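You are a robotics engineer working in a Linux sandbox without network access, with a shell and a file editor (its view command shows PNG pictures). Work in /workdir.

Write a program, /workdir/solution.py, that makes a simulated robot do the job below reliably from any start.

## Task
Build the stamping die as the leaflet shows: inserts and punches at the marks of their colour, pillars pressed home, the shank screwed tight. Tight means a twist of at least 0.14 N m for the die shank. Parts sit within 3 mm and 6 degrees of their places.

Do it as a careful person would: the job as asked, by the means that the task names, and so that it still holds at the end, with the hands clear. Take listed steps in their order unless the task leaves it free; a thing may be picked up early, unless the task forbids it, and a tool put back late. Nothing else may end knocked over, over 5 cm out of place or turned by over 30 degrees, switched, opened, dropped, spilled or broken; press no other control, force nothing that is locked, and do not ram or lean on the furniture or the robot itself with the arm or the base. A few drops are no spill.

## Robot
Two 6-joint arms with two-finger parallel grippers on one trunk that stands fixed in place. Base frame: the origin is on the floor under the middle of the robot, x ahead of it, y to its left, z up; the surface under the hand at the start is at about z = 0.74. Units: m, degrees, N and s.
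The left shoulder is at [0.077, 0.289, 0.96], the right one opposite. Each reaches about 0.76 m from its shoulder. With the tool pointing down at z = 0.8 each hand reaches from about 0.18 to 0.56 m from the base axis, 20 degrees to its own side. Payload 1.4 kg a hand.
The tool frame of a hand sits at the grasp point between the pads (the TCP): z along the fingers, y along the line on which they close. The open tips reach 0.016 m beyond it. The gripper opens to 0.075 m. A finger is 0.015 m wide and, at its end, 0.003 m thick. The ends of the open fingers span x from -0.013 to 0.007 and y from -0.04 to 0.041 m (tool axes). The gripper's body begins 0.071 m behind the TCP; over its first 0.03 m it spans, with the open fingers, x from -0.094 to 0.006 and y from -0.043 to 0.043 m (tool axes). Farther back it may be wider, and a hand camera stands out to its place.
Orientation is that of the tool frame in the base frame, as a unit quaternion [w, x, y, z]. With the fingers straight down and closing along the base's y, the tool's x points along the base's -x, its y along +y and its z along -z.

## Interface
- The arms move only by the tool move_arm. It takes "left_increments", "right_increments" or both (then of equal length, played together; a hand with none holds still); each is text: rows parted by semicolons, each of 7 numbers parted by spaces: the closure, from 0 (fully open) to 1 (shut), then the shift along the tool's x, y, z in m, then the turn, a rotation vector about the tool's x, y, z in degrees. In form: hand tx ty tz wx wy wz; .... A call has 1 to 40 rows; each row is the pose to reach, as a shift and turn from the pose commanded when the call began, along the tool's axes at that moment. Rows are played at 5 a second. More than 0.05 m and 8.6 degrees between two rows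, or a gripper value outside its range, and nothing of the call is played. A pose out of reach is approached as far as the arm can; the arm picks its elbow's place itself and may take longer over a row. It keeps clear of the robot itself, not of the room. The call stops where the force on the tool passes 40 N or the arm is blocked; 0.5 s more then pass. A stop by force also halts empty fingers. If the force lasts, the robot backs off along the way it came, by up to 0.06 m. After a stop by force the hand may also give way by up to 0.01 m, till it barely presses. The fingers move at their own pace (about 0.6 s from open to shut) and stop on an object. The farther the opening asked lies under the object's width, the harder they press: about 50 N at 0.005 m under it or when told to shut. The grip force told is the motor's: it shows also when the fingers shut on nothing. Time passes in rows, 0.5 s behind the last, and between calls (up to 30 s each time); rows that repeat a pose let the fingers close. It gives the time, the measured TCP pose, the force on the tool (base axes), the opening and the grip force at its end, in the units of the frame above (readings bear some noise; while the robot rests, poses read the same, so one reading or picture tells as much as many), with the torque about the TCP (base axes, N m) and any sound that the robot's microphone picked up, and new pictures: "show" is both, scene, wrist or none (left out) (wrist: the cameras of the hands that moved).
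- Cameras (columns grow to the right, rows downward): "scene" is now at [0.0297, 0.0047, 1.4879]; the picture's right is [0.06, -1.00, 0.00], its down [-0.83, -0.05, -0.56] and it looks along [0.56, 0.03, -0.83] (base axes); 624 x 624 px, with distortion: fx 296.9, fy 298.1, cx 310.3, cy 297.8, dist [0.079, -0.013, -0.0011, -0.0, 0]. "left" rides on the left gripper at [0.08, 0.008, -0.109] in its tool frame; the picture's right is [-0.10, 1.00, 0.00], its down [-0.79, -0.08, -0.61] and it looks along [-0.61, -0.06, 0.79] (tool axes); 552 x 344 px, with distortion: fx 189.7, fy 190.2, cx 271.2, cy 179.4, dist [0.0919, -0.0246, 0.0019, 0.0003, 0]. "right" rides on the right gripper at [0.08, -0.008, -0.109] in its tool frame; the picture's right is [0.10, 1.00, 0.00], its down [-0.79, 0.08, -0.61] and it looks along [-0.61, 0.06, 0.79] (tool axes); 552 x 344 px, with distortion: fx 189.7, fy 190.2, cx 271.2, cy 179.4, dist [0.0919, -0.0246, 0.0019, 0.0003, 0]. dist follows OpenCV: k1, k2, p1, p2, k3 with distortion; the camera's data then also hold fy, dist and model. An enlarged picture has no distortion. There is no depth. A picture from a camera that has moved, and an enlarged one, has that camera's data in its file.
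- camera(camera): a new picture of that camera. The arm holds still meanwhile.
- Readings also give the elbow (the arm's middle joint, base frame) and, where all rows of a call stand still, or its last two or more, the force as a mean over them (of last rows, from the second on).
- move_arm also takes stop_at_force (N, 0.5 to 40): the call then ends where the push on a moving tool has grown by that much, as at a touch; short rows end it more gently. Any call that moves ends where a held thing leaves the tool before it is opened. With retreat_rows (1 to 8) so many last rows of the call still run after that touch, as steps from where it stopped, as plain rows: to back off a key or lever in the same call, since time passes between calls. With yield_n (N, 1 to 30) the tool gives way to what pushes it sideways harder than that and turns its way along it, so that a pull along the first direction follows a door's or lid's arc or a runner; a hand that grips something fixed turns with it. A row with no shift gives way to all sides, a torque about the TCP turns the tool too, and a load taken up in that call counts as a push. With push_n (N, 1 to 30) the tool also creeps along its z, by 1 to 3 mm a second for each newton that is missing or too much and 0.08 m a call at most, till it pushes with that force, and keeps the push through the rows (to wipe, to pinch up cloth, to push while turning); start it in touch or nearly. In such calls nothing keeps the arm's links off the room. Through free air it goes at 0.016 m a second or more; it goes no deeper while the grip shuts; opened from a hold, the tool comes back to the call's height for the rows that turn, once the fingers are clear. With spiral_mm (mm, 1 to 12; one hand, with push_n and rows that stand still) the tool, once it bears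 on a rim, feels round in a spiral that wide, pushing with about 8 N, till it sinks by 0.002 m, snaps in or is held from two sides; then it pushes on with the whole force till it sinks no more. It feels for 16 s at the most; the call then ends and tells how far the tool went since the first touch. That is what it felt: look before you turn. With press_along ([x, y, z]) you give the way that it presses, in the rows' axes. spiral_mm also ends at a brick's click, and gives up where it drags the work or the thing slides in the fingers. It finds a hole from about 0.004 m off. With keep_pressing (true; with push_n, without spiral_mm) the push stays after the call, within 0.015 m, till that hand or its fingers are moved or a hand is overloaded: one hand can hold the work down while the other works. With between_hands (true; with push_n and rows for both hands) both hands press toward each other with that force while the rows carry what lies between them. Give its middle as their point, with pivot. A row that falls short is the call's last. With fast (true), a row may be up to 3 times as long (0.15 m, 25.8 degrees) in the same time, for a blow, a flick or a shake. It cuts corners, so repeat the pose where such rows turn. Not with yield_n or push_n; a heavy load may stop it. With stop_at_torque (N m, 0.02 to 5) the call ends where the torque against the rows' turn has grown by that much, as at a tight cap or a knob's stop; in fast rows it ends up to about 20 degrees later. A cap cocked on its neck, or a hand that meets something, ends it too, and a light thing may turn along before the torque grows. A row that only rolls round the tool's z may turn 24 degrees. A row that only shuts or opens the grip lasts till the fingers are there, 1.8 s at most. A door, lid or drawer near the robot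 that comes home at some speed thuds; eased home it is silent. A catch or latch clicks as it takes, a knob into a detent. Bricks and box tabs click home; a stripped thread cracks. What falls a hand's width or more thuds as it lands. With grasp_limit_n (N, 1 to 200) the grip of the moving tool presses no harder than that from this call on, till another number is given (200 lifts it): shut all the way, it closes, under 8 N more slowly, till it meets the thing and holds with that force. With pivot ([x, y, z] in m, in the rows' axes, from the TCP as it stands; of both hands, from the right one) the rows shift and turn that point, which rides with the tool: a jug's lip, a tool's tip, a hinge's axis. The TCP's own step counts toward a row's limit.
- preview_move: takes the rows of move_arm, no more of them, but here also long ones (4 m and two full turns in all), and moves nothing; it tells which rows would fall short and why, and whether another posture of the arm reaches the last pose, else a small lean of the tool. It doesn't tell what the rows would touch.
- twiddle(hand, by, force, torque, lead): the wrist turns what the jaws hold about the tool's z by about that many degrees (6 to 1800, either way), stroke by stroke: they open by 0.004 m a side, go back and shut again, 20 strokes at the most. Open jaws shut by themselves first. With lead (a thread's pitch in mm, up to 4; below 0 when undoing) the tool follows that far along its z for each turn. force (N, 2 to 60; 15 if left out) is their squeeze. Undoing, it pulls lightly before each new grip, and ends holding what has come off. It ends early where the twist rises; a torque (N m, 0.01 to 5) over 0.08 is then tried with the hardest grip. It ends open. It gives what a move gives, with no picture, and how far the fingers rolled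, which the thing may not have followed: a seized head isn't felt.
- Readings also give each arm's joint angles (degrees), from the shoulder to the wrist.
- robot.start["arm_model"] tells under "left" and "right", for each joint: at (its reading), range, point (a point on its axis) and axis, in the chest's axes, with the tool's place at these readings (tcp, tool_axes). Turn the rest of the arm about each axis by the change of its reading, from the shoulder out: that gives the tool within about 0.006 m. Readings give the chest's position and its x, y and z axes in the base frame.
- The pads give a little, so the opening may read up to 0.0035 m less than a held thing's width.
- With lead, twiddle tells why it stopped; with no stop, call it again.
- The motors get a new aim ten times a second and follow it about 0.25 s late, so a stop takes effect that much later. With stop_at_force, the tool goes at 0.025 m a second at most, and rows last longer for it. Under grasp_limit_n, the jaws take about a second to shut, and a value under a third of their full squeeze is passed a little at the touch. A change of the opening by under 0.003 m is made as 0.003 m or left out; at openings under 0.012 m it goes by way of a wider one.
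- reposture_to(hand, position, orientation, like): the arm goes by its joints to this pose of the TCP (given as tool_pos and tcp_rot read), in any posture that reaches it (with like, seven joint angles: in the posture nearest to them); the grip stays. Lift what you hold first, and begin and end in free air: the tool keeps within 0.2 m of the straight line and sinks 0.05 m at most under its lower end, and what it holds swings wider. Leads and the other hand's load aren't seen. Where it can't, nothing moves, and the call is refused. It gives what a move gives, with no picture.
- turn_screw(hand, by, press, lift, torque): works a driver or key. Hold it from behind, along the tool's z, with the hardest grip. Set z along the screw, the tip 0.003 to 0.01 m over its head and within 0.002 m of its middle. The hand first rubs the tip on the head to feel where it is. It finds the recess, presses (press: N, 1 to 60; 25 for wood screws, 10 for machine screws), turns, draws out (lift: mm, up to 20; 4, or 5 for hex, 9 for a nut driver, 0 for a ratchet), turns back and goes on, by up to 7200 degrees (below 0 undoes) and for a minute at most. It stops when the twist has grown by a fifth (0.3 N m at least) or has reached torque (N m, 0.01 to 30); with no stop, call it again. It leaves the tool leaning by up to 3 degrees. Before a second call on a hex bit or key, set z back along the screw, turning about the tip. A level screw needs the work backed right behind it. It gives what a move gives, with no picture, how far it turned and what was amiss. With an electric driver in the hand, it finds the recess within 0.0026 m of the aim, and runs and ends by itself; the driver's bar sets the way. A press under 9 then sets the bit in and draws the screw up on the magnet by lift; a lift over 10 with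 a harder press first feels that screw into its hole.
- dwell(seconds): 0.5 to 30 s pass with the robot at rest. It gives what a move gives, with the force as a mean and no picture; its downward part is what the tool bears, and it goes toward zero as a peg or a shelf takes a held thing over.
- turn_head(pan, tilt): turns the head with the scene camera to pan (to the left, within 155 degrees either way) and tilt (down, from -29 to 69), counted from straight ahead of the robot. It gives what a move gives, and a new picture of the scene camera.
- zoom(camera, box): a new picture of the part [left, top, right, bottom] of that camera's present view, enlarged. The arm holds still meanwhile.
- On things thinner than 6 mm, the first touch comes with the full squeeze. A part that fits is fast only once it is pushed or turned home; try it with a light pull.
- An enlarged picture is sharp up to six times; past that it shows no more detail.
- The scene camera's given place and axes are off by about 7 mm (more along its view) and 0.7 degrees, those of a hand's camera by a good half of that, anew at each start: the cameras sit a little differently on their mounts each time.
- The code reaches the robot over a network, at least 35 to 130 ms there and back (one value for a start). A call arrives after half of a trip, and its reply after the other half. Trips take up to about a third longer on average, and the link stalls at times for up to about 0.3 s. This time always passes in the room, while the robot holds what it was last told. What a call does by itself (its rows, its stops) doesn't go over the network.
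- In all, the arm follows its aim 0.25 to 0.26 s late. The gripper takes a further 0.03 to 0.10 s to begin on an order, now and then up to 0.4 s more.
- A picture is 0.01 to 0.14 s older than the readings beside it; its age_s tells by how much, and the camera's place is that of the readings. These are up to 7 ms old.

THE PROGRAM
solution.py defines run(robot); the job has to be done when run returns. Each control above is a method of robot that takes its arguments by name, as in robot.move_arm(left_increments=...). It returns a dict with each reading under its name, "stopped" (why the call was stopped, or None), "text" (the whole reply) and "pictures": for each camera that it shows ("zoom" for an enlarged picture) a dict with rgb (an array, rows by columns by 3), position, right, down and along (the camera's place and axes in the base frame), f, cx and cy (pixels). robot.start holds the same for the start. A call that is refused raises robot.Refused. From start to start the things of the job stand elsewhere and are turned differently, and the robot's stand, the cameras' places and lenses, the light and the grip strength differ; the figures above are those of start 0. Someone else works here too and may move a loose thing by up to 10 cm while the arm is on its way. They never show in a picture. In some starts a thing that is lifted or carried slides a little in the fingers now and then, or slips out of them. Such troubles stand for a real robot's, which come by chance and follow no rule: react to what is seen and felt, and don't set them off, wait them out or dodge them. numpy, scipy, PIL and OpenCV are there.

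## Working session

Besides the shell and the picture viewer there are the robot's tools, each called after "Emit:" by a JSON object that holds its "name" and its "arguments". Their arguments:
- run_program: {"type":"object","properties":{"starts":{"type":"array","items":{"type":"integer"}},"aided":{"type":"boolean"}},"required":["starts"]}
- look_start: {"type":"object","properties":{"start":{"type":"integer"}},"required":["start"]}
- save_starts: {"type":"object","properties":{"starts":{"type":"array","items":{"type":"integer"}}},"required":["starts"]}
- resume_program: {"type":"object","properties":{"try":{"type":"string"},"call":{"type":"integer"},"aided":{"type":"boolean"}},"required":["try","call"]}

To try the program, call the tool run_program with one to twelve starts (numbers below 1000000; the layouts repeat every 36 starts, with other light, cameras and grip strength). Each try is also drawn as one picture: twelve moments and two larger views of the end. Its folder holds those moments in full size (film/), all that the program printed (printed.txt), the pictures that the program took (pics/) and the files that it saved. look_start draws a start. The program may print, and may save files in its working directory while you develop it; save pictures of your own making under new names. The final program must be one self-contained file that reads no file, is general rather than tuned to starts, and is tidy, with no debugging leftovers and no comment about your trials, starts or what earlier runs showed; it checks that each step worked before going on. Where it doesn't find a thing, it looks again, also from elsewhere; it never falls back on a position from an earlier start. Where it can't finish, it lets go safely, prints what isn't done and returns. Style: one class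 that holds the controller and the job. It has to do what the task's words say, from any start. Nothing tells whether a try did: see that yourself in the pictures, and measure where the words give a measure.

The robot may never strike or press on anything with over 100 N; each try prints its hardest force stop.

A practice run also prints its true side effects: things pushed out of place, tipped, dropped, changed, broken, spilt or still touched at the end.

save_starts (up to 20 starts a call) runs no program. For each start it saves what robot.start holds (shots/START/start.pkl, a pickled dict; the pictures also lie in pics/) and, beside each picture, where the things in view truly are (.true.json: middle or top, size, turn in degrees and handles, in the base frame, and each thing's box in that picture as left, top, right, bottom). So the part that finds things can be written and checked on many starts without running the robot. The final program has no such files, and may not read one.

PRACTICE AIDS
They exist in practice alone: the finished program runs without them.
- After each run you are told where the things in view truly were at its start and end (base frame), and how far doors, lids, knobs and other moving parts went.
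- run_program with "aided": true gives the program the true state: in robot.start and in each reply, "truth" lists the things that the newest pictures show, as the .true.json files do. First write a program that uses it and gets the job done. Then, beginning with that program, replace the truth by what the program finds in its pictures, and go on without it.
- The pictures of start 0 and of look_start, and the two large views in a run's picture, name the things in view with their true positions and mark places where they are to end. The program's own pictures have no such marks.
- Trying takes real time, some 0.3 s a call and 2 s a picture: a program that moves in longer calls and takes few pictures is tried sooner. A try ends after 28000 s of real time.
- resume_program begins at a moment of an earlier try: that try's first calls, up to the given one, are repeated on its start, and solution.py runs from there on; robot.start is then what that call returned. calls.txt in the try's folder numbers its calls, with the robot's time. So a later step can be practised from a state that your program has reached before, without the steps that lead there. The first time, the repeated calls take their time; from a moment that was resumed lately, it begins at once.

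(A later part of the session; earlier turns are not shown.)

```bash
cd /workdir; cat src/d_robot.py
```

```text
# ---------------------------------------------------------------- the robot and the job

STIFFNESS = np.array([80.0, 80.0, 80.0, 10.0, 10.0, 10.0])  # N m for each radian
FRICTION = np.array([0.2, 0.38, 0.22, 0.2, 0.2, 0.15])  # degrees that a joint stays behind its aim
OPEN = 75.0
SLACK = 4.0  # how much wider than a part the fingers open to let go
APPROACH = 50.0  # how far above a part the hand stops to look
HOVER = 16.0  # how far over a rim a held part stops for a look
ANY_TILT = range(-35, 56, 5)
RIGHTING = ((50, 0), (-40, 180))  # tilts and skews of grips that leave room for a quarter turn
HOPS = ((0, 0), (1.7, 0), (-1.7, 0), (0, 1.3), (0, -1.3), (3.4, 0), (-3.4, 0), (2, 1.5), (2, -1.5), (-2, 1.5), (-2, -1.5))
RESTING = (3, 3, 3, 0.4, 0.4, 4)  # how far a thing on the table may be from a rough match
SCENE_SPREAD = (3, 3, 5, 0.7, 0.7, 3)
ARM_SPREAD = (3, 3, 2, 0.3, 0.6, 0.1, *[2.0] * 6, 1.5, 1.5, 1.5, 0.4, 0.4, 0.4)  # errors of base, joints and tool
BASE_LEAN = (0, 0, 0, 0, -0.9, 0)
BENCH = (124, -620), (820, 850)
GRID = 5.0
HEADINGS = {"leaflet": range(-40, 41, 5), "rack": range(-120, -59, 5), "shoe": range(0, 360, 15), "spring": [0], "bush": [0],
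            **{name: range(0, way.symmetry, 15) for name, way in FALLS.items()}}
RACKED = {"pillar": 5, **{colour + " punch": 5 for colour in MARKS}, "shank": 23}  # heights of their lower ends
PLATES = ("stripper", "top plate", "holder")
LOOSE = (*PLATES, "guide", "guide", "spring", "spring", "bush", "bush", *(colour + " insert" for colour in MARKS))
ORDER = (*(colour + " insert" for colour in MARKS), "guide", "guide", "pillar", "pillar", "stripper", "spring", "spring",
         "bush", "bush", "holder", *(colour + " punch" for colour in MARKS), "top plate", "shank")


def handling(width, height, depth, seat=0, rims=(), symmetry=180, weight=0.0, push=4.0, proud=3.5,
             tilts=range(-10, 26, 5), skews=(0,), leans=(0,)):
    """How a kind of part is gripped and fitted.

    The fingers close on its width and reach down from its top by depth. It rests at the height seat
    above the bench, or by up to proud above that, and on its way down it has to pass rims at the given heights.
    Set down with one of the leans, it still comes to stand.
    """
    return Record(width=width, height=height, depth=depth, seat=seat, rims=rims, weight=weight, push=push, proud=proud,
                  tilts=tilts, skews=(0, 180) if symmetry == 360 else skews, leans=leans, rise=max(rims, default=seat) - seat + HOVER,
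                  turns=np.arange(0, 360, symmetry))


def fallen_handling(name):
    way = FALLS[name]
    middle = carry(SHAPES[name].rest, [way.hold])[0, 2]
    reach = min(7, middle - 1.5)
    return handling(way.width, middle + reach, 2 * reach, symmetry=way.symmetry, weight=HANDLING[way.kind].weight)


HANDLING = {
    "shoe": handling(32, 24, 10, symmetry=360),
    "guide": handling(10, 28, 7, 8, (24,), weight=1.6),
    "pillar": handling(14, 116, 34, 8, (24,), 15, 1.4, 18),
    "stripper": handling(56, 10, 8.5, 36, (124,), weight=5.8),
    "spring": handling(26, 32, 15, 46, (124,), 15, 0.4, 2),
    "bush": handling(21, 22, 12, 78, (124,), 15, 0.4, 2, leans=(0, -12, 12)),
    "holder": handling(56, 10, 8.5, 82, (124, 100), weight=5.8),
    "top plate": handling(56, 14, 11, 104, (124,), weight=2.8),
    "shank": handling(27.5, 48, 33, 107, (118,), 15, 1.3, proud=8, tilts=[0]),
    **{colour + " insert": handling(25, 25, 8, 8, (24,), weight=0.5, skews=(0, 90)) for colour in MARKS},
    **{colour + " punch": handling(19, 67, 10, 37, (92, 46), weight=0.7) for colour in MARKS},
}
HANDLING |= {name: fallen_handling(name) for name in FALLS}


def read_pose(position, matrix):
    left, _, right = np.linalg.svd(matrix)
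    pose = at(*1000 * np.asarray(position))
    pose[:3, :3] = left @ right
    return pose


def camera_pose(picture):
    return read_pose(picture["position"], np.transpose([picture["right"], picture["down"], picture["along"]]))


def make_view(rgb, pose, focal, centre, **more):
    smooth = cv2.GaussianBlur(rgb.astype(np.float32), (0, 0), 0.7)
    return Record(rgb=rgb, smooth=smooth, colours=colour_maps(smooth), edges=edge_maps(smooth),
                  pose=pose, focal=focal, centre=np.asarray(centre), **more)


def body(part):
    return SHAPES[part.kind], part.pose


def corners_of(bodies):
    return np.vstack([carry(pose, piece.corners) for shape, pose in bodies for piece in shape.solids])


def upright(pose):
    """A frame at the same place and heading whose z is vertical."""
    return at(*pose[:3, 3], yaw=heading(pose))


def grounded(pose, view):
    """The pose slid along the line of sight until it stands flat on the table."""
    sight = pose[:3, 3] - view.pose[:3, 3]
    return at(*(pose[:3, 3] + sight * (TABLE - pose[2, 3]) / sight[2]), yaw=heading(pose))


class Part:
    """A thing on the bench; its state is fixed, loose, racked, stuck short of its seat, or fitted.

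    Its kind is its name, or the way it lies if it has fallen over. Its pose is None while it is lost.
    """

    def __init__(self, name, pose=None, state="loose"):
        self.name, self.kind, self.pose, self.state = name, name, pose, state
        self.seat, self.home, self.last = None, pose, None

    def lose(self, last):
        self.pose, self.last, self.state = None, last, "loose"

    def draw(self):
        """How far it has to go straight up to come free."""
        return {"racked": 45, "stuck": HANDLING[self.kind].rise}.get(self.state, 12)


class Trouble(Exception):
    """A step did not work."""


def grips(kind, tilt, skew=0):
    """The tool's poses in a part's frame, one for each turn that leaves the part the same."""
    how, lean = HANDLING[kind], np.radians(tilt)
    pads = how.height - how.depth + how.depth / 2 * np.cos(lean) + 6.4 * abs(np.sin(lean))
    return at(z=pads) @ pointing(how.turns + skew, tilt) @ at(z=how.depth / 2 - FINGER[0, 0])


def strain(joints):
    """How awkward a posture is; infinite where the arm cannot take it."""
    margins = np.nan_to_num(np.minimum(joints - JOINT_LOW, JOINT_HIGH - joints), nan=-99)
    cost = (np.clip(1 - margins / [20, 15, 30, 15, 30, 15], 0, 1) ** 2).sum(-1) * 2 + (joints[..., 5] / 250) ** 2
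    return np.where(margins.min(-1) > 2, cost, np.inf)


def tight(loads):
    """Whether the twists felt while screwing (N m) show a tight screw."""
    return loads[-1] >= 0.4 or min(loads[-4:]) >= 0.22


def eased(count):
    """Shares of a way, with a gentle start and end."""
    share = np.arange(1, count + 1) / count
    return share - 0.6 * np.sin(2 * np.pi * share) / (2 * np.pi)


class DieBuilder:
    """Finds the parts, learns the errors of arms and cameras, and builds the die step by step."""

    def __init__(self, robot):
        self.robot = robot
        self.reading = robot.start
        self.lenses = {name: {key: value for key, value in picture.items() if key != "rgb"} | {"size": picture["rgb"].shape[1::-1]}
                       for name, picture in robot.start["pictures"].items()}
        self.scene_error = np.eye(4)
        self.scene_pose = camera_pose(self.lenses["scene"])
        self.arms = {}
        for hand in SHOULDERS:
            mount = inv(self.read_tool(hand)) @ camera_pose(self.lenses[hand])
            self.arms[hand] = Record(mount=mount, eye=mount, base=np.eye(4), offsets=np.zeros(6), tip=np.eye(4),
                                     aim=self.joints(hand), lag=np.zeros(6), trim=np.zeros(6), force=np.zeros(3),
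                                     lost=False, opening=OPEN, held=None, grip=None, span=None)
        self.parts = [Part("leaflet", state="fixed"), Part("rack", state="fixed"), *(Part(kind) for kind in ("shoe", *LOOSE))]
        self.rack, self.shoe = self.parts[1:3]
        self.shoe.seat = np.eye(4)
        self.sightings = []
        self.stations = {}
        self.mat = None
        self.heard = ""
        self.failures = 0
        self.random = np.random.default_rng(0)

    # ---- where the hands are

    def read_tool(self, hand):
        matrix = Rotation.from_quat(np.roll(self.reading[hand + "_tcp_rot"], -1)).as_matrix()
        return read_pose(self.reading[hand + "_tool_pos"], matrix)

    def joints(self, hand):
        return inverse(hand, self.read_tool(hand))

    def tool(self, hand, joints=None):
        """The true pose of the tool at these joint readings, by default the present ones."""
        arm = self.arms[hand]
        return arm.base @ forward(hand, (self.joints(hand) if joints is None else joints) + arm.offsets) @ arm.tip

    def joints_for(self, hand, pose):
        arm = self.arms[hand]
        return inverse(hand, inv(arm.base) @ pose @ inv(arm.tip)) - arm.offsets

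    def nearest_hand(self, pose):
        return min(self.arms, key=lambda hand: norm(pose[:3, 3] - SHOULDERS[hand]))

    def width(self, hand):
        return 1000 * self.reading[hand + "_opening"]

    # ---- moving

    def play(self, hand, aims, **options):
        """Sends joint aims as rows."""
        arm = self.arms[hand]
        for first in range(0, len(aims), 24):
            chunk = np.asarray(aims[first:first + 24])
            steps = vector_of(inv(forward(hand, arm.aim)) @ forward(hand, chunk)) * [1e-3, 1e-3, 1e-3, 1, 1, 1]
            text = ";".join(" ".join(f"{value:.6f}" for value in (1 - arm.opening / OPEN, *step)) for step in steps)
            self.reading = self.robot.move_arm(**{hand + "_increments": text}, **options)
            arm.aim = chunk[-1]
            self.heard += self.reading.get("heard") or ""
            if self.reading["stopped"] or "out of reach" in self.reading["text"]:
                arm.aim, arm.force, arm.lost = self.joints(hand), np.zeros(3), True
                raise Trouble(self.reading["stopped"] or "a move fell short")

    def regain(self, hand):
        """Makes the arm's aim known again after a call that ended early or moved the arm by itself."""
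        arm, pose = self.arms[hand], self.read_tool(hand)
        try:
            self.reading = self.robot.reposture_to(hand=hand, position=list(pose[:3, 3] / 1000), orientation=list(
                np.roll(Rotation.from_matrix(pose[:3, :3]).as_quat(), 1)))
        except self.robot.Refused:
            return
        arm.aim, arm.lost = inverse(hand, pose), False

    def give(self, hand, joints, force):
        """How far the joints give while the tool exerts this force."""
        torque = (jacobian(hand, joints)[..., :3] * np.asarray(force)[..., None, :]).sum(-1) / 1000
        return np.degrees(torque / STIFFNESS)

    def follow(self, hand, path, force=None, free=True):
        """Takes the joints along a path, allowing for friction and for the force that the tool is to exert."""
        arm = self.arms[hand]
        force = arm.force if force is None else np.asarray(force, float)
        place, lags = self.joints(hand), []
        for joints in path:
            moving = np.abs(joints - place) > 0.1
            arm.lag = np.where(moving, np.sign(joints - place) * FRICTION, arm.lag)
            place = np.where(moving, joints, place)
            lags.append(arm.lag + arm.trim)
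        forces = np.linspace(arm.force, force, len(path) + 1)[1:]
        arm.force = force
        self.play(hand, self.limited(hand, path + self.give(hand, path, forces) + lags))
        if free and self.tool(hand)[2, 3] < self.tool(hand, path[-1])[2, 3] + 3.5:
            arm.trim = np.clip(arm.trim + 0.35 * (path[-1] - self.joints(hand)), -1.5, 1.5)

    def limited(self, hand, aims):
        """The aims, with more put in wherever a step would be too long for one row."""
        aims = np.vstack([self.arms[hand].aim, aims])
        poses = forward(hand, aims)
        steps = vector_of(inv(poses[:-1]) @ poses[1:])
        counts = np.maximum(norm(steps[:, :3], axis=1) / 45, norm(steps[:, 3:], axis=1) / 6.5).astype(int) + 1
        return np.vstack([np.linspace(a, b, count + 1)[1:] for a, b, count in zip(aims, aims[1:], counts)])

    def line(self, hand, start, goal, pace):
        """Joints along a straight way of the tool, at so many mm a row."""
        way = vector_of(inv(start) @ goal)
        count = int(max(norm(way[:3]), 6 * norm(way[3:])) / pace) + 2
        return self.joints_for(hand, start @ motion(eased(count)[:, None] * way))

    def glide(self, hand, goal, pace=8.0, force=None, free=True):
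        path = self.line(hand, self.tool(hand), goal, pace)
        if slack(path).min() < -4:
            raise Trouble("a straight move leaves the arm's reach")
        self.follow(hand, path, force, free)

    def miss(self, hand, goal, point=(0, 0, 0)):
        """How far a point that rides with the tool is from where the goal would have it."""
        return (carry(self.tool(hand), [point]) - carry(goal, [point]))[0]

    def set_opening(self, hand, opening):
        arm = self.arms[hand]
        arm.opening = float(np.clip(opening, 0, OPEN))
        self.play(hand, [arm.aim])

    # ---- keeping clear

    def obstacles(self, *leave_out):
        """The bodies of all things whose place is known, but for those in the hands."""
        leave_out += tuple(arm.held for arm in self.arms.values())
        return [body(part) for part in self.parts if part.pose is not None and part not in leave_out]

    def hand_skin(self, hand, opening=None):
        arm = self.arms[hand]
        points = [PALM_SKIN, skin(fingers(self.width(hand) if opening is None else opening), 5)]
        if arm.held and opening is None:
            points.append(carry(arm.grip, skin(SHAPES[arm.held.kind], 7)))
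        return np.vstack(points)

    def routes(self, hand, start, goal):
        """Joint paths from start to goal, from the direct one to ones that draw up and in at both ends."""
        def drawn(joints, rise):
            pose = self.tool(hand, joints)
            inward = unit((SHOULDERS[hand] - pose[:3, 3]) * [1, 1, 0])
            options = self.joints_for(hand, at(*(np.arange(0, 200, 20)[:, None] * inward).T) @ backed(pose, rise))
            return options[np.argmax(slack(options) > 3)] if (slack(options) > 3).any() else joints

        low = min(self.tool(hand, joints)[2, 3] for joints in (start, goal))
        for height in (None, low + 40, low + 80, 915, 955, 1000, 1050):
            stops = [start, goal]
            if height:
                stops[1:1] = [drawn(joints, max(height - self.tool(hand, joints)[2, 3], 0)) for joints in stops]
            lengths = np.cumsum([0] + [np.abs((b - a) * [1, 1, 0.8, 0.6, 0.6, 0.6]).max() + 1e-3 for a, b in zip(stops, stops[1:])])
            way = eased(int(lengths[-1] / 2.6) + 2) * lengths[-1]
            yield np.transpose([np.interp(way, lengths, column) for column in np.transpose(stops)])

    def room(self, hand, joints, points, obstacles, floor=TABLE, push=0.0):
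        """The least gap that the hand's points and the forearm keep at these joints, also while pushing down."""
        arm = self.arms[hand]
        chain = arm.base @ np.array(frames(hand, np.atleast_2d(joints) + arm.offsets))
        cloud = carry(chain[-1] @ arm.tip, points)
        forearm = carry(chain[2], np.linspace([-60, 0, 60], LINKS[3], 8))
        aims = forward(hand, joints + self.give(hand, joints, -push * UP) if push else joints)
        return min(clearance(cloud, obstacles), clearance(cloud[:, len(PALM_SKIN):], [CROSSBAR]),
                   clearance(forearm, obstacles, 65) - 40, clearance(carry(aims, HULL), [TRUNK]) + min(self.failures, 3),
                   cloud[..., 2].min() - floor, cloud[:, :len(PALM_SKIN), 2].min() - TABLE)

    def travel(self, hand, goal):
        """Goes to a pose through free air."""
        start, end = self.joints(hand), self.joints_for(hand, goal)
        if slack(end) < -2:
            raise Trouble("a pose is out of reach")
        points, obstacles = self.hand_skin(hand), self.obstacles()
        wanted = min(18, 0.8 * self.room(hand, np.array([start, end]), points, obstacles))
        best, widest = None, -np.inf
        for path in self.routes(hand, start, end):
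            room = self.room(hand, path, points, obstacles)
            if room > widest:
                best, widest = path, room
            if room >= wanted:
                break
        if widest < min(wanted, 2):
            raise Trouble("there is no free way to a pose")
        self.follow(hand, best)

    def withdraw(self, hand):
        """Draws the hand up until it is clear of everything, as far as the arm reaches."""
        points, obstacles = self.hand_skin(hand), self.obstacles()
        poses = backed(self.tool(hand), np.arange(20, 150, 10))
        goal = None
        for pose, joints in zip(poses, self.joints_for(hand, poses)):
            if slack(joints) < 0:
                break
            goal = pose
            if self.room(hand, joints, points, obstacles) > 14:
                break
        if goal is not None:
            self.glide(hand, goal, free=False)

    def use(self, working):
        """Takes the other hands out of the way and out of the scene camera's view."""
        for hand, shoulder in SHOULDERS.items():
            side = np.sign(shoulder[1])
            goal = at(130, side * 590, 1000) @ pointing(side * 50, 0)
            if hand != working and norm(self.miss(hand, goal)) > 50:
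                self.travel(hand, goal)
```

```bash
cd /workdir; cat src/e_look.py
```

```text
    # ---- looking

    def camera(self, name, source):
        """The true pose of a camera, from its given pose or from the joints of its arm."""
        return source @ self.scene_error if name == "scene" else self.tool(name, source) @ self.arms[name].eye

    def look(self, camera, points, margin=0):
        """An enlarged view that takes in the points and a margin round them."""
        lens = self.lenses[camera]
        local = carry(inv(self.camera(camera, self.scene_pose if camera == "scene" else self.joints(camera))), points)
        local = np.vstack([local + [margin, margin, 0], local - [margin, margin, 0]])
        flat = local[:, :2] / np.maximum(local[:, 2:], 20)
        bend = 1 + lens["dist"][0] * np.minimum((flat**2).sum(1, keepdims=True), 1.5)
        size = np.array(lens["size"])
        pixels = np.clip(lens["f"] * flat * bend + [lens["cx"], lens["cy"]], 0, size)
        half = size / 2 * np.clip((np.ptp(pixels, axis=0) / size).max() * 1.1, 1 / 6, 1)
        middle = np.clip((pixels.min(0) + pixels.max(0)) / 2, half, size - half)
        box = [int(value) for value in np.r_[middle - half, middle + half].round()]
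        picture = self.robot.zoom(camera=camera, box=box)["pictures"]["zoom"]
        if camera == "scene":
            source = camera_pose(picture)
            own = [CROSSBAR] + [(PALM, self.tool(hand)) for hand in self.arms]
        else:
            source = inverse(camera, camera_pose(picture) @ inv(self.arms[camera].mount))
            own = [(shape, self.tool(camera, source)) for shape in (fingers(self.width(camera)), Record(solids=PALM.solids[:1]))]
        return make_view(picture["rgb"], self.camera(camera, source), picture["f"], (picture["cx"], picture["cy"]),
                         camera=camera, source=source, own=own)

    def panorama(self):
        """One sharp view of the bench, pieced together from enlarged scene pictures."""
        tiles = [self.look("scene", outline(560, 470, 0, TABLE, (460, y))) for y in (-340, 120, 580)]
        whole = Record(**vars(tiles[1]))
        whole.focal, whole.centre = 850.0, np.zeros(2)
        border = project(whole, outline(640, 1420, 0, TABLE, (480, 120)))
        whole.centre = -border.min(0)
        size = tuple(int(value) for value in np.ptp(border, axis=0))
        rgb = np.zeros((*size[::-1], 3), np.uint8)
        for tile in tiles[::2] + tiles[1:2]:
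            zoom = whole.focal / tile.focal
            warp = np.c_[zoom * np.eye(2), whole.centre - zoom * tile.centre]
            cv2.warpAffine(tile.rgb, warp, size, rgb, cv2.INTER_LINEAR, cv2.BORDER_TRANSPARENT)
        return make_view(rgb, whole.pose, whole.focal, whole.centre, camera="scene", source=whole.source, own=whole.own)

    def identify(self, view, part, low, high, spread):
        """The best match for a part between two corners; after trouble also for the ways it may have fallen."""
        kinds = [part.kind]
        if self.failures or part.kind in FALLS:
            kinds = [part.name] * (part.name not in RACKED) + [kind for kind, way in FALLS.items() if way.kind == part.name]
        others = self.obstacles(part) + view.own
        maps = masked_maps(view, others)
        guesses = [] if part.pose is None else [(part.kind, part.pose)]
        for kind in kinds:
            found = search(view, maps, SHAPES[kind], low, high, HEADINGS.get(kind, range(0, 180, 15)))
            guesses += [(kind, pose) for score, pose in found[:4] if score > max(0.85 * found[0][0], 0.5)]
        fits = [match(view, maps, kind, pose, others, spread) for kind, pose in guesses]
        return max([fit for fit in fits if fit.merit > 1.15], key=lambda fit: fit.merit, default=None)

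    def spot(self, view, part, reach, spread=RESTING):
        """The match for a part near where it is thought to be, turned as little as its symmetry allows."""
        fit = self.identify(view, part, part.pose[:2, 3] - reach, part.pose[:2, 3] + reach, spread)
        if fit:
            turn = max(at(yaw=HANDLING[fit.kind].turns), key=lambda turn: (fit.pose @ turn)[:3, 0] @ part.pose[:3, 0])
            axes = np.kron(np.eye(2), turn[:3, :3])
            fit.pose, fit.information = fit.pose @ turn, axes.T @ fit.information @ axes
        return fit

    def locate(self, view, parts, low=BENCH[0], high=BENCH[1]):
        """Searches the view for those of the parts whose place is unknown, the clearest matches first."""
        for least in (1.35, 0):
            for part in parts:
                if part.pose is None:
                    fit = self.identify(view, part, low, high, SCENE_SPREAD)
                    if fit and fit.merit > least:
                        part.kind, part.pose = fit.kind, grounded(fit.pose, view)

    def viewpoint(self, hand, point, bearing, tilt, distance):
        """A tool pose from which the hand's camera looks at the point."""
        reach = point - SHOULDERS[hand]
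        pose = pointing(np.degrees(np.arctan2(reach[1], reach[0])) + bearing, tilt)
        return at(*(point - carry(pose @ self.arms[hand].eye, [distance * unit(np.array([0, -0.35, 1]))])[0])) @ pose

    def visit(self, hand, point, wanted):
        """Brings the hand's camera as near as it can to the wanted bearing, tilt and distance from the point."""
        options = np.array(list(itertools.product(range(-90, 91, 15), range(-40, 41, 10), range(190, 400, 30))))
        points, obstacles = self.hand_skin(hand), self.obstacles()
        for option in options[np.argsort(norm((options - wanted) / [30, 15, 50], axis=1))]:
            pose = self.viewpoint(hand, point, *option)
            joints = self.joints_for(hand, pose)
            if slack(joints) > 5 and self.room(hand, joints, points, obstacles, TABLE + 40) > 22:
                self.travel(hand, pose)
                return True
        return False

    # ---- learning the errors of arms and cameras

    def learn_eye(self, hand):
        """Finds the hand's camera relative to the fingers that it sees."""
        arm, bodies = self.arms[hand], [(fingers(self.width(hand)), self.tool(hand))]
        view = self.look(hand, carry(self.tool(hand), outline(40, 110, 0, 0)))
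        fit = align(view, bodies, [], view.pose, (4, 4, 4, 0.4, 0.4, 0.4))
        if fit.support > 0.5:
            arm.eye = inv(self.tool(hand)) @ inv(fit.move) @ self.tool(hand) @ arm.eye
        return fit.support > 0.5

    def note(self, view, part, fit):
        if fit is None:
            return
        covariance = inv(fit.information + 1e-3 * np.eye(6)) + np.diag(np.square([0.7, 0.7, 0.7, 0.2, 0.2, 0.2]))
        self.sightings.append(Record(camera=view.camera, source=view.source, part=self.parts.index(part),
                                     seen=inv(view.pose) @ fit.pose, weight=np.linalg.cholesky(inv(covariance)).T))

    def adjust(self):
        """Fits the errors of joints, tools and scene camera, and the sighted parts' places, to all sightings."""
        sighted = sorted({sighting.part for sighting in self.sightings})
        spread = np.r_[ARM_SPREAD, ARM_SPREAD, 5, 5, 8, 0.6, 0.6, 0.6]
        places = {index: self.parts[index].pose for index in sighted}

        def misfit(values):
            for (hand, arm), (base, joints, tip) in zip(self.arms.items(), values[:36].reshape(2, 3, 6)):
                arm.base = at(*SHOULDERS[hand]) @ motion(base + BASE_LEAN) @ at(*-SHOULDERS[hand])
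                arm.offsets, arm.tip = joints, motion(tip)
            self.scene_error = motion(values[36:42])
            for index, (x, y, yaw) in zip(sighted, values[42:].reshape(-1, 3)):
                self.parts[index].pose = places[index] @ at(x, y, yaw=yaw)
            return np.concatenate([values[:42] / spread] + [
                sighting.weight @ vector_of(inv(self.camera(sighting.camera, sighting.source) @ sighting.seen)
                                            @ self.parts[sighting.part].pose) for sighting in self.sightings])

        misfit(least_squares(misfit, np.zeros(42 + 3 * len(sighted)), loss="soft_l1", f_scale=2, ftol=1e-4).x)

    def calibrate(self, overview):
        """Looks at the shoe and at things to the sides with each hand from several sides."""
        self.sightings = []
        self.note(overview, self.shoe, self.spot(overview, self.shoe, 15, SCENE_SPREAD))
        loose = [part for part in self.parts if part.kind in LOOSE and part.pose is not None]
        for hand, shoulder in SHOULDERS.items():
            self.use(hand)
            plan = [(self.shoe, 0, 0), (self.shoe, -60, 10), (self.shoe, 60, -10)]
            for place, tilt in (((480, 0), 25), ((250, shoulder[1] / 2), 0)):
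                part = min(loose, key=lambda part: norm(part.pose[:2, 3] - shoulder[:2] - place) - 3 * HANDLING[part.kind].width)
                self.note(overview, part, self.spot(overview, part, 15, SCENE_SPREAD))
                plan.append((part, 0, tilt))
            knows_eye, seen = False, 0
            for part, bearing, tilt in plan:
                if self.visit(hand, part.pose[:3, 3], (bearing, tilt, 220 if seen else 280)):
                    knows_eye = knows_eye or self.learn_eye(hand)
                    view = self.look(hand, corners_of([body(part)]), 20 if seen else 45)
                    fit = self.spot(view, part, 20 if seen else 60, (4, 4, 5, 1, 1, 3) if seen else (6, 6, 12, 3, 3, 4))
                    if fit:
                        self.note(view, part, fit)
                        self.adjust()
                        seen += 1
            if seen < 2 or not knows_eye:
                raise Trouble(f"the {hand} arm could not be calibrated")

    # ---- taking stock

    def read_rack(self, view):
        """Tells which part stands at which place of the rack."""
        places = self.rack.pose @ at(np.array(RACK_PLACES, float))
        scores = np.array([[likeness(view, view.colours, SHAPES[kind], place @ at(z=RACKED[kind])) if kind != "pillar" else 0.4
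                            for place in places] for kind in ("pillar", *RACKED)])
        kinds = ("pillar", *RACKED)
        for row, column in zip(*linear_sum_assignment(scores, maximize=True)):
            self.parts.append(Part(kinds[row], places[column] @ at(z=RACKED[kinds[row]]), "racked"))

    def read_marks(self, view):
        """Tells the station of each colour from the marks on the shoe."""
        patches = carry(self.shoe.pose @ at(np.array(STATIONS, float), MARK_ROW, 24), outline(8, 3, 0))
        shares = [read_maps(view.colours, COLOURS.index(colour), project(view, patches)).mean(1) for colour in MARKS]
        rows, columns = linear_sum_assignment(shares, maximize=True)
        self.stations = {MARKS[row]: STATIONS[column] for row, column in zip(rows, columns)}
        return np.array(shares)[rows, columns].min()

    def map_mat(self, view):
        """Maps how far each place on the bench is from the mat's edge and from what is fixed on it."""
        axes = [np.arange(low, high, GRID) for low, high in zip(*BENCH)]
        pixels = project(view, np.stack(np.meshgrid(*axes, [TABLE], indexing="ij"), -1)[:, :, 0])
        movable = cover(view, [body(part) for part in self.parts if part.kind in HANDLING and part.state == "loose"
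                               and part.pose is not None], 10)
        mat = read_maps(((view.colours[0] > 0.5) | movable)[None], 0, pixels) & inside(view, pixels)
        mat = cv2.medianBlur(mat.astype(np.uint8), 3)
        _, regions, sizes, _ = cv2.connectedComponentsWithStats(mat, connectivity=4)
        mat = np.pad(regions[1:-1, 1:-1] == 1 + sizes[1:, cv2.CC_STAT_AREA].argmax(), 1)
        self.mat = GRID * cv2.distanceTransform(mat.astype(np.uint8), cv2.DIST_L2, 3)

    def inland(self, points):
        return read_maps(self.mat[None], 0, ((points[..., :2] - BENCH[0]) / GRID)[..., ::-1]).min(-1)

    def seek(self, parts):
        """Looks for missing parts with the hands' cameras, first where the scene camera cannot see."""
        behind = self.shoe.pose[:2, 3] + (110, 0)
        for place in [(175, y) for y in range(-480, 760, 200)] + [behind + (0, y) for y in (-90, 90)]:
            if all(part.pose is not None for part in parts):
                break
            hand = "left" if place[1] > 0 else "right"
            self.use(hand)
            if self.visit(hand, np.r_[place, TABLE], (0, 0, 280)):
                view = self.look(hand, outline(200, 320, 0, TABLE, place))
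                self.locate(view, parts, np.subtract(place, (70, 130)), np.add(place, (70, 130)))

    def take_stock(self, view):
        """Finds anew the loose things that the view does not show where they were."""
        loose = [part for part in self.parts if part.state == "loose" and part is not self.shoe]
        for part in loose:
            if part.pose is not None and not self.confirm(view, part):
                part.lose(part.pose)
        self.locate(view, loose)

    def confirm(self, view, part):
        """Whether the view bears out a part's pose, or at least cannot tell."""
        others = self.obstacles(part) + view.own
        if hidden(corners_of([body(part)]), view.pose[:3, 3], others, 0).mean() > 0.3:
            return True
        fit = match(view, masked_maps(view, others), part.kind, part.pose, others, SCENE_SPREAD)
        part.pose = grounded(fit.pose, view)
        return fit.merit > 1.2

    def check_ground(self, hand, point):
        """Makes sure that nothing unknown stands round the point of the bench that the hand goes down to."""
        ground = point * [1, 1, 0] + [(x, y, TABLE + 12) for x in range(-60, 61, 4) for y in range(-60, 61, 4) if np.hypot(x, y) < 60]
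        view = self.look(hand, ground)
        known = cover(view, self.obstacles() + view.own + [CROSSBAR], int(8 * view.focal / norm(point - view.pose[:3, 3])))
        pixels = project(view, ground)
        odd = read_maps(((view.colours[0] < 0.5) & ~known)[None], 0, pixels) & inside(view, pixels)
        if np.sum(odd & (self.inland(ground[:, None]) > 30)) > 8:
            raise Trouble("something new is in the way")

    def survey(self):
        """Finds everything on the bench, and calibrates on the way."""
        self.turn_head(self.random.uniform(-4, 4) * self.failures)
        self.calibrate(self.overlook())
        view = self.overlook()
        if self.read_marks(view) < 0.5:
            raise Trouble("the marks on the shoe cannot be read")
        self.map_mat(view)
        self.seek(self.parts)

    def overlook(self):
        """Finds all that the scene camera shows, from scratch."""
        self.use(None)
        view = self.panorama()
        self.parts = [part for part in self.parts if part.state != "racked"]
        for part in self.parts:
            part.pose = None
        self.locate(view, self.parts)
        if self.shoe.pose is None or self.rack.pose is None:
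            raise Trouble("the shoe or the rack is not to be seen")
        self.read_rack(view)
        return view

    def turn_head(self, pan):
        self.reading = self.robot.turn_head(pan=pan, tilt=55)
        self.scene_pose = camera_pose(self.reading["pictures"]["scene"])
```

```bash
cd /workdir; cat src/f_handle.py
```

```text
    # ---- planning grips

    def handiest(self, hand, stops, opening, obstacles, needed, push=0.0):
        """Of several series of tool poses the easiest that keeps clear: its cost and its index."""
        joints = self.joints_for(hand, stops)
        costs = strain(joints).max(1) + min(self.failures, 2) * self.random.random(len(stops))  # a new try goes another way
        points, best = self.hand_skin(hand, opening), (np.inf, None)
        for index in np.argsort(costs):
            if costs[index] >= best[0]:
                break
            room = self.room(hand, joints[index], points, obstacles, TABLE - 12, push)
            if room > needed:
                best = min(best, (costs[index] + max(1 - room / (4 * needed), 0), index), key=lambda option: option[0])
        return best

    def plan(self, part, source=None, target=None, stances=None):
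        """The easiest way to take a part from where it is, or from a source, and to fit it at a target; else None."""
        how, obstacles, plans = HANDLING[part.kind], self.obstacles(part), []
        source = part.pose if source is None else source
        if target is not None:
            stances = [(tilt, skew) for tilt in how.tilts for skew in how.skews if skew != 90]
        for hand, (tilt, skew) in itertools.product(self.arms, stances or itertools.product(ANY_TILT, how.skews)):
            poses = grips(part.kind, tilt, skew)
            takes = (source @ poses)[:, None]
            takes = np.concatenate([at(z=part.draw()) @ takes, backed(takes, np.linspace(0, APPROACH, 3))], 1)
            leaves = takes if target is None else at(z=np.linspace(0, how.rise, 3)) @ (target @ poses)[:, None]
            bound = sum(strain(self.joints_for(hand, stops)).max(1).min() for stops in (takes, leaves)) / (1 + (target is None))
            plans.append(Record(hand=hand, takes=takes, leaves=leaves, poses=poses, cost=(tilt / 35) ** 2, bound=bound, twist=0))
        best = None
        for plan in sorted(plans, key=lambda plan: plan.cost + plan.bound):
            if plan.cost + plan.bound >= (best.cost if best else np.inf):
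                break
            cost, leave = 0, 0
            if target is not None:
                cost, leave = self.handiest(plan.hand, plan.leaves, how.width, obstacles, 0.5, 1.5 * how.push)
            for margin in (9, 5):
                plan.opening = min(how.width + 2 * margin, OPEN)
                more, take = self.handiest(plan.hand, plan.takes, plan.opening, obstacles, 2.5)
                if take is not None:
                    break
            plan.cost += cost + more + (9 - margin) / 4
            if plan.cost < (best.cost if best else np.inf):
                best, plan.grip = plan, plan.poses[take]
                plan.turn = at(yaw=how.turns[leave] - how.turns[take])
        return best

    # ---- taking hold

    def find_closely(self, hand, part):
        """Corrects the part's pose with the hand's camera, and makes sure that it is about where it was."""
        view = self.look(hand, corners_of([body(part)]), 18)
        kind, pose = part.kind, part.pose
        if part.state == "loose":
            fit = self.spot(view, part, 22)
        else:
            fit = align(view, [body(part)], self.obstacles(part) + view.own, pose @ at(z=HANDLING[kind].height),
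                        (3.5, 3.5, 1.5, 0.5, 0.5, 1))
            fit = Record(kind=kind, pose=fit.move @ pose) if fit.support > 0.35 else None
        if fit:
            part.kind, part.pose = fit.kind, fit.pose
        elif part is not self.shoe and (part.state == "loose" or self.failures > 1):
            part.lose(pose)
        if not fit or fit.kind != kind or np.abs(vector_of(inv(pose) @ fit.pose)).max() > 10:
            raise Trouble(f"the {part.name} is not where it was")

    def settle(self, hand, goal, within, point=(0, 0, 0)):
        """Repeats a move until a point of the tool is that near its goal, sideways."""
        for _ in range(3):
            miss = self.miss(hand, goal, point)
            if norm(miss * [1, 1, 0.5]) < within:
                break
            self.glide(hand, goal)

    def holds(self, hand):
        return -5.5 < self.width(hand) - self.arms[hand].span < 3

    def clasp(self, hand, part):
        self.arms[hand].span = HANDLING[part.kind].width
        self.set_opening(hand, 0)
        if not self.holds(hand):
            raise Trouble(f"the fingers missed the {part.name}")

    def grasp(self, part, plan):
        """Closes the fingers on the part."""
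        hand, arm, how = plan.hand, self.arms[plan.hand], HANDLING[part.kind]
        self.use(hand)
        arm.opening = OPEN
        self.travel(hand, backed(part.pose @ at(yaw=plan.twist) @ plan.grip, APPROACH))
        self.find_closely(hand, part)
        if part.state == "loose" and not self.failures:
            self.check_ground(hand, part.pose[:3, 3])
        part.pose = part.pose @ at(yaw=plan.twist)
        goal = part.pose @ plan.grip
        arm.opening = plan.opening + abs(plan.twist) * 0.7
        self.glide(hand, backed(goal, how.depth + 6), 10)
        self.glide(hand, goal, 6)
        self.settle(hand, goal, 1.3)
        off = vector_of(inv(goal) @ self.tool(hand)) * [1, 0, 1, 0, 1, 0]
        self.clasp(hand, part)
        arm.held, arm.grip, self.heard = part, inv(plan.grip @ motion(off)), ""

    def lift(self, hand):
        part = self.arms[hand].held
        self.glide(hand, at(z=part.draw()) @ self.tool(hand), 6, HANDLING[part.kind].weight * UP)

    def see_grip(self, hand, view, jarred=False):
        """Measures how the held part sits between the fingers; it may have slid down, or turned if it was jarred."""
        arm, tool = self.arms[hand], self.tool(hand, view.source)
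        fits = []
        for drop in (0, 6, 12):
            pose = at(z=-drop) @ tool @ arm.grip
            fit = align(view, [(SHAPES[arm.held.kind], pose)], view.own, tool @ at(z=10), (2, 0.7, 2, 0.5, 5 if jarred else 1.5, 0.5))
            fits.append((fit.support - (drop > 0) * 0.06, fit.move @ pose))
        support, pose = max(fits, key=lambda fit: fit[0])
        if support < 0.35:
            raise Trouble(f"the {arm.held.name} is not seen in the fingers")
        arm.grip = inv(tool) @ pose

    def release(self, hand, rise):
        """Lets go of the part where it is and draws the hand up."""
        arm = self.arms[hand]
        self.lean(hand, np.zeros(3))
        part, pose = arm.held, self.tool(hand)
        part.pose, arm.held = pose @ arm.grip, None
        self.set_opening(hand, arm.span + SLACK)
        self.glide(hand, at(z=rise) @ pose, 9)

    def lean(self, hand, force):
        """Changes the force on what the tool touches, staying where it is."""
        rows = int(norm(force - self.arms[hand].force) / 3) + 1
        self.follow(hand, np.tile(self.joints(hand), (rows, 1)), force, False)

    # ---- moving things about the bench

    def free_places(self, hand, part, reserved):
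        """For one spot after another, those handy for the hand first, the poses where the part stands clear of all."""
        spots = np.stack(np.meshgrid(*[np.arange(low, high, 20) for low, high in zip(*BENCH)]), -1).reshape(-1, 2)
        costs = np.abs(norm(spots - SHOULDERS[hand][:2], axis=1) - 400) + 0.25 * norm(spots - part.pose[:2, 3], axis=1)
        points, obstacles = skin(SHAPES[part.kind], 10), self.obstacles(part) + list(reserved)
        for spot in spots[np.argsort(costs)[:1200]]:
            poses = at(*spot, TABLE, yaw=np.arange(0, 360, 30))
            poses = poses[self.inland(carry(poses, points)) > 20]
            poses = [pose for pose in poses if clearance(carry(pose, points), obstacles, 35) >= 28]
            if poses:
                yield np.array(poses)

    def landing(self, hand, reserved=(), suits=lambda pose: True):
        """A free place that suits, at which the hand can stand the part that it holds."""
        arm = self.arms[hand]
        for places in itertools.islice(self.free_places(hand, arm.held, reserved), 150):
            for lean in HANDLING[arm.held.kind].leans:
                poses = places @ inv(arm.grip @ at(pitch=lean) if lean else arm.grip)
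                stops = at(z=[0, 25]) @ poses[:, None]
                options = [k for k in np.flatnonzero(strain(self.joints_for(hand, stops)).max(1) < 2.5) if suits(places[k])]
                if options:
                    _, best = self.handiest(hand, stops[options], arm.span, self.obstacles(), 2.5)
                    if best is not None:
                        return poses[options[best]]
        raise Trouble(f"there is no place to set the {arm.held.name} down")

    def slides(self, part):
        """Shifts, shortest first, by which a part can slide freely to well within a hand's reach."""
        points, obstacles = carry(part.pose, skin(SHAPES[part.kind], 10)), self.obstacles(part)
        ways = at(yaw=np.arange(0, 360, 20))[:, :3, 0]
        for length in range(10, 200, 10):
            ways = [way for way in ways if clearance(points + length * way, obstacles) > 4]
            for way in ways:
                near, far = (at(*(share * way)) @ part.pose for share in (length - 10, length))
                if length > 10 and self.plan(part, near) and self.plan(part, far):
                    yield at(*(length * way))

    def drag(self, part):
        """Slides a plate that no hand can grip where it lies, with the fingertips pressed on its middle."""
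        hand = self.nearest_hand(part.pose)
        reach = part.pose[:3, 3] - SHOULDERS[hand]
        yaws, tilts = np.array(list(itertools.product(range(-90, 91, 15), range(-30, 56, 5)))).T
        touches = (at(*part.pose[:2, 3], TABLE + HANDLING[part.kind].height + 6 * np.abs(np.sin(np.radians(tilts))))
                   @ pointing(yaws + np.degrees(np.arctan2(reach[1], reach[0])), tilts) @ at(z=-FINGER[0, 0]))
        for shift in itertools.islice(self.slides(part), 8):
            stops = np.stack([touches, backed(touches, 20), shift @ touches], 1)
            _, best = self.handiest(hand, stops, 0, self.obstacles(part), 2.5, 8)
            if best is not None:
                break
        else:
            raise Trouble(f"the {part.kind} cannot be reached")
        self.use(hand)
        self.arms[hand].opening = 0
        self.travel(hand, stops[best, 1])
        self.glide(hand, at(z=-3) @ touches[best], 5, free=False)
        self.lean(hand, -12 * UP)
        self.glide(hand, shift @ self.tool(hand), 4, 7 * unit(shift[:3, 3]) - 12 * UP, False)
        self.lean(hand, np.zeros(3))
        self.glide(hand, at(z=30) @ self.tool(hand))
        part.pose = shift @ part.pose
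        self.review()

    def twist_for(self, part):
        """The least angle by which the closing fingers have to turn the part to get a grip on it, or None."""
        points, obstacles = skin(SHAPES[part.kind], 10), self.obstacles(part)
        for twist in (0, 15, -15, 30, -30, 50, -50)[:7 if part.name == "guide" else 5 if "insert" in part.name else 1]:
            sweep = part.pose @ at(yaw=np.linspace(0, twist, 5))
            if (not twist or clearance(carry(sweep, points), obstacles) > 2) and self.plan(part, sweep[-1]):
                return twist
        return None

    def set_aside(self, part, reserved=(), suits=lambda pose: True):
        """Moves a part to a free place of the bench that suits."""
        if part.kind in PLATES and self.twist_for(part) is None:
            self.drag(part)
        twist = None if part.pose is None else self.twist_for(part)
        if twist is None:
            raise Trouble(f"the {part.name} cannot be reached")
        plan = self.plan(part, part.pose @ at(yaw=twist))
        plan.twist = twist
        self.grasp(part, plan)
        self.lift(plan.hand)
        self.set_down(plan.hand, self.landing(plan.hand, reserved, suits))

    def take(self, part, **purpose):
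        """Lifts a part with a grip that serves the purpose, after moving it to where there is one; gives the plan."""
        plan = self.plan(part, **purpose)
        if plan is None and part.state != "racked":
            self.set_aside(part, suits=lambda pose: self.plan(part, pose, **purpose))
            plan = self.plan(part, **purpose)
        if plan is None:
            raise Trouble(f"there is no way to take the {part.name}")
        self.grasp(part, plan)
        self.lift(plan.hand)
        return plan

    def put_away(self, hand):
        """Returns the held part to the rack, or stands it on a free place of the bench."""
        arm = self.arms[hand]
        part = arm.held
        self.withdraw(hand)
        if part.state != "racked":
            self.set_down(hand, self.landing(hand))
            return
        goal = part.pose @ inv(arm.grip)
        self.travel(hand, goal @ self.raised(hand, part.draw()))
        entry = self.enter(hand, goal, 32 - RACKED[part.kind])
        self.glide(hand, goal if entry is None else entry, 5, free=False)
        self.release(hand, 45)
        part.pose = part.home

    def touch_down(self, hand, goal, push):
        """Takes the hand to the goal from above, until what it holds bears on the bench."""
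        self.travel(hand, at(z=25) @ goal)
        self.glide(hand, at(z=-3) @ goal, 5, -push * UP, False)

    def set_down(self, hand, goal):
        """Stands the held part on the bench with the hand at the goal, and lets go."""
        arm = self.arms[hand]
        part = arm.held
        self.touch_down(hand, goal, 1.0)
        self.release(hand, max(corners_of([(SHAPES[part.kind], goal @ arm.grip)])[:, 2].max() - goal[2, 3] + 25, 25))
        part.pose, part.state = at(*part.pose[:2, 3], TABLE, yaw=heading(part.pose)), "loose"

    # ---- righting fallen parts

    def turn_over(self, part):
        """Gives a fallen part a quarter turn and stands it on the bench; one from the rack stays in the hand."""
        way, rest = FALLS[part.kind], SHAPES[part.kind].rest
        plan = self.take(part, stances=RIGHTING)
        hand, arm = plan.hand, self.arms[plan.hand]
        arm.grip = arm.grip @ inv(plan.turn) @ rest @ inv(SHAPES[way.after].rest if way.after in FALLS else np.eye(4))
        part.kind = way.after
        if part.name in RACKED:
            self.straighten(hand, at(*way.hold))
        else:
            self.set_down(hand, self.landing(hand))
        return hand

    def straighten(self, hand, hold):
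        """Stands the held part on its end and, with a light grip, swings the hand upright round the point held."""
        arm = self.arms[hand]
        pivot = arm.grip @ hold
        angle = np.degrees(np.arctan2(*(pivot[:3, 2] * [1, 0, -1])[::2]))
        swings = at(*pivot[:3, 3]) @ at(pitch=-angle * eased(14)) @ at(*-pivot[:3, 3])

        def roomy(place):
            stops = place @ inv(arm.grip) @ swings[None, ::-4]
            return self.handiest(hand, stops, arm.span, self.obstacles(), 2.5)[1] is not None

        self.touch_down(hand, self.landing(hand, suits=roomy), 2.0)
        self.play(hand, [arm.aim] * 3, grasp_limit_n=6)
        try:
            self.follow(hand, self.joints_for(hand, self.tool(hand) @ swings), -4 * UP, False)
        finally:
            self.play(hand, [arm.aim] * 3, grasp_limit_n=200)
        arm.grip = inv(swings[-1]) @ arm.grip
        self.lift(hand)
        self.see_grip(hand, self.look(hand, corners_of([(SHAPES[arm.held.kind], self.tool(hand) @ arm.grip)]), 15), True)

    def shoe_way(self):
        """Where both hands reach the shoe well, with the ground swept on the way and what stands on it."""
        start = self.shoe.pose
        spots = np.vstack([start[:2, 3], list(itertools.product(range(260, 420, 10), range(-130, 130, 10)))])
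        left, right = (norm(spots - shoulder[:2], axis=1) for shoulder in SHOULDERS.values())
        costs = sum(np.maximum(excess, 0) ** 2 for excess in ((right - 415) / 15, (left - 440) / 30, (295 - spots[:, 0]) / 20))
        costs += norm(spots - start[:2, 3], axis=1) / 150 + 0.5 * (np.arange(len(spots)) > 0)
        foot = carry(start, outline(196, 92, 0))
        others = {part: carry(part.pose, skin(SHAPES[part.kind], 10)) for part in self.parts
                  if part is not self.shoe and part.pose is not None}
        best = Record(cost=np.inf)
        for index in np.argsort(costs):
            if costs[index] >= best.cost:
                break
            target = at(*(spots[index] - start[:2, 3])) @ start
            end = carry(target, outline(196, 92, 0))
            swept = solid(np.vstack([ring + z * UP for ring in (foot, end) for z in (0, 150)])), at()
            berth = block(196, 92, 0, 0, 150), target
            blocking = [part for part, cloud in others.items() if clearance(cloud, [swept], 14) < 14
                        or clearance(cloud, [berth], 60) < (22 if part.state == "loose" else 55)]
            cost = costs[index] + 1.2 * len(blocking)
            if cost < best.cost and all(part.state == "loose" for part in blocking) and self.inland(end) > 5:
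                best = Record(cost=cost, target=target, blocking=blocking, swept=swept)
        if best.cost == np.inf:
            raise Trouble("there is no room for the shoe within reach")
        return best

    def bring_shoe(self):
        """Slides the shoe, which is too heavy to lift, to where both hands reach it."""
        way = self.shoe_way()
        shift = (way.target - self.shoe.pose)[:3, 3]
        if norm(shift) < 8:
            return
        for part in way.blocking:
            self.set_aside(part, [way.swept])
        plan = self.plan(self.shoe, target=way.target)
        if plan is None:
            raise Trouble("the shoe is out of reach")
        hand, plan.opening = plan.hand, 2 * SLOTS[1] - 3.5
        self.grasp(self.shoe, plan)
        start, drag = self.tool(hand), 5 * unit(shift) + 6 * UP
        self.lean(hand, drag)
        self.glide(hand, at(*shift) @ start, 7, free=False)
        self.release(hand, 40)
        self.review()
```

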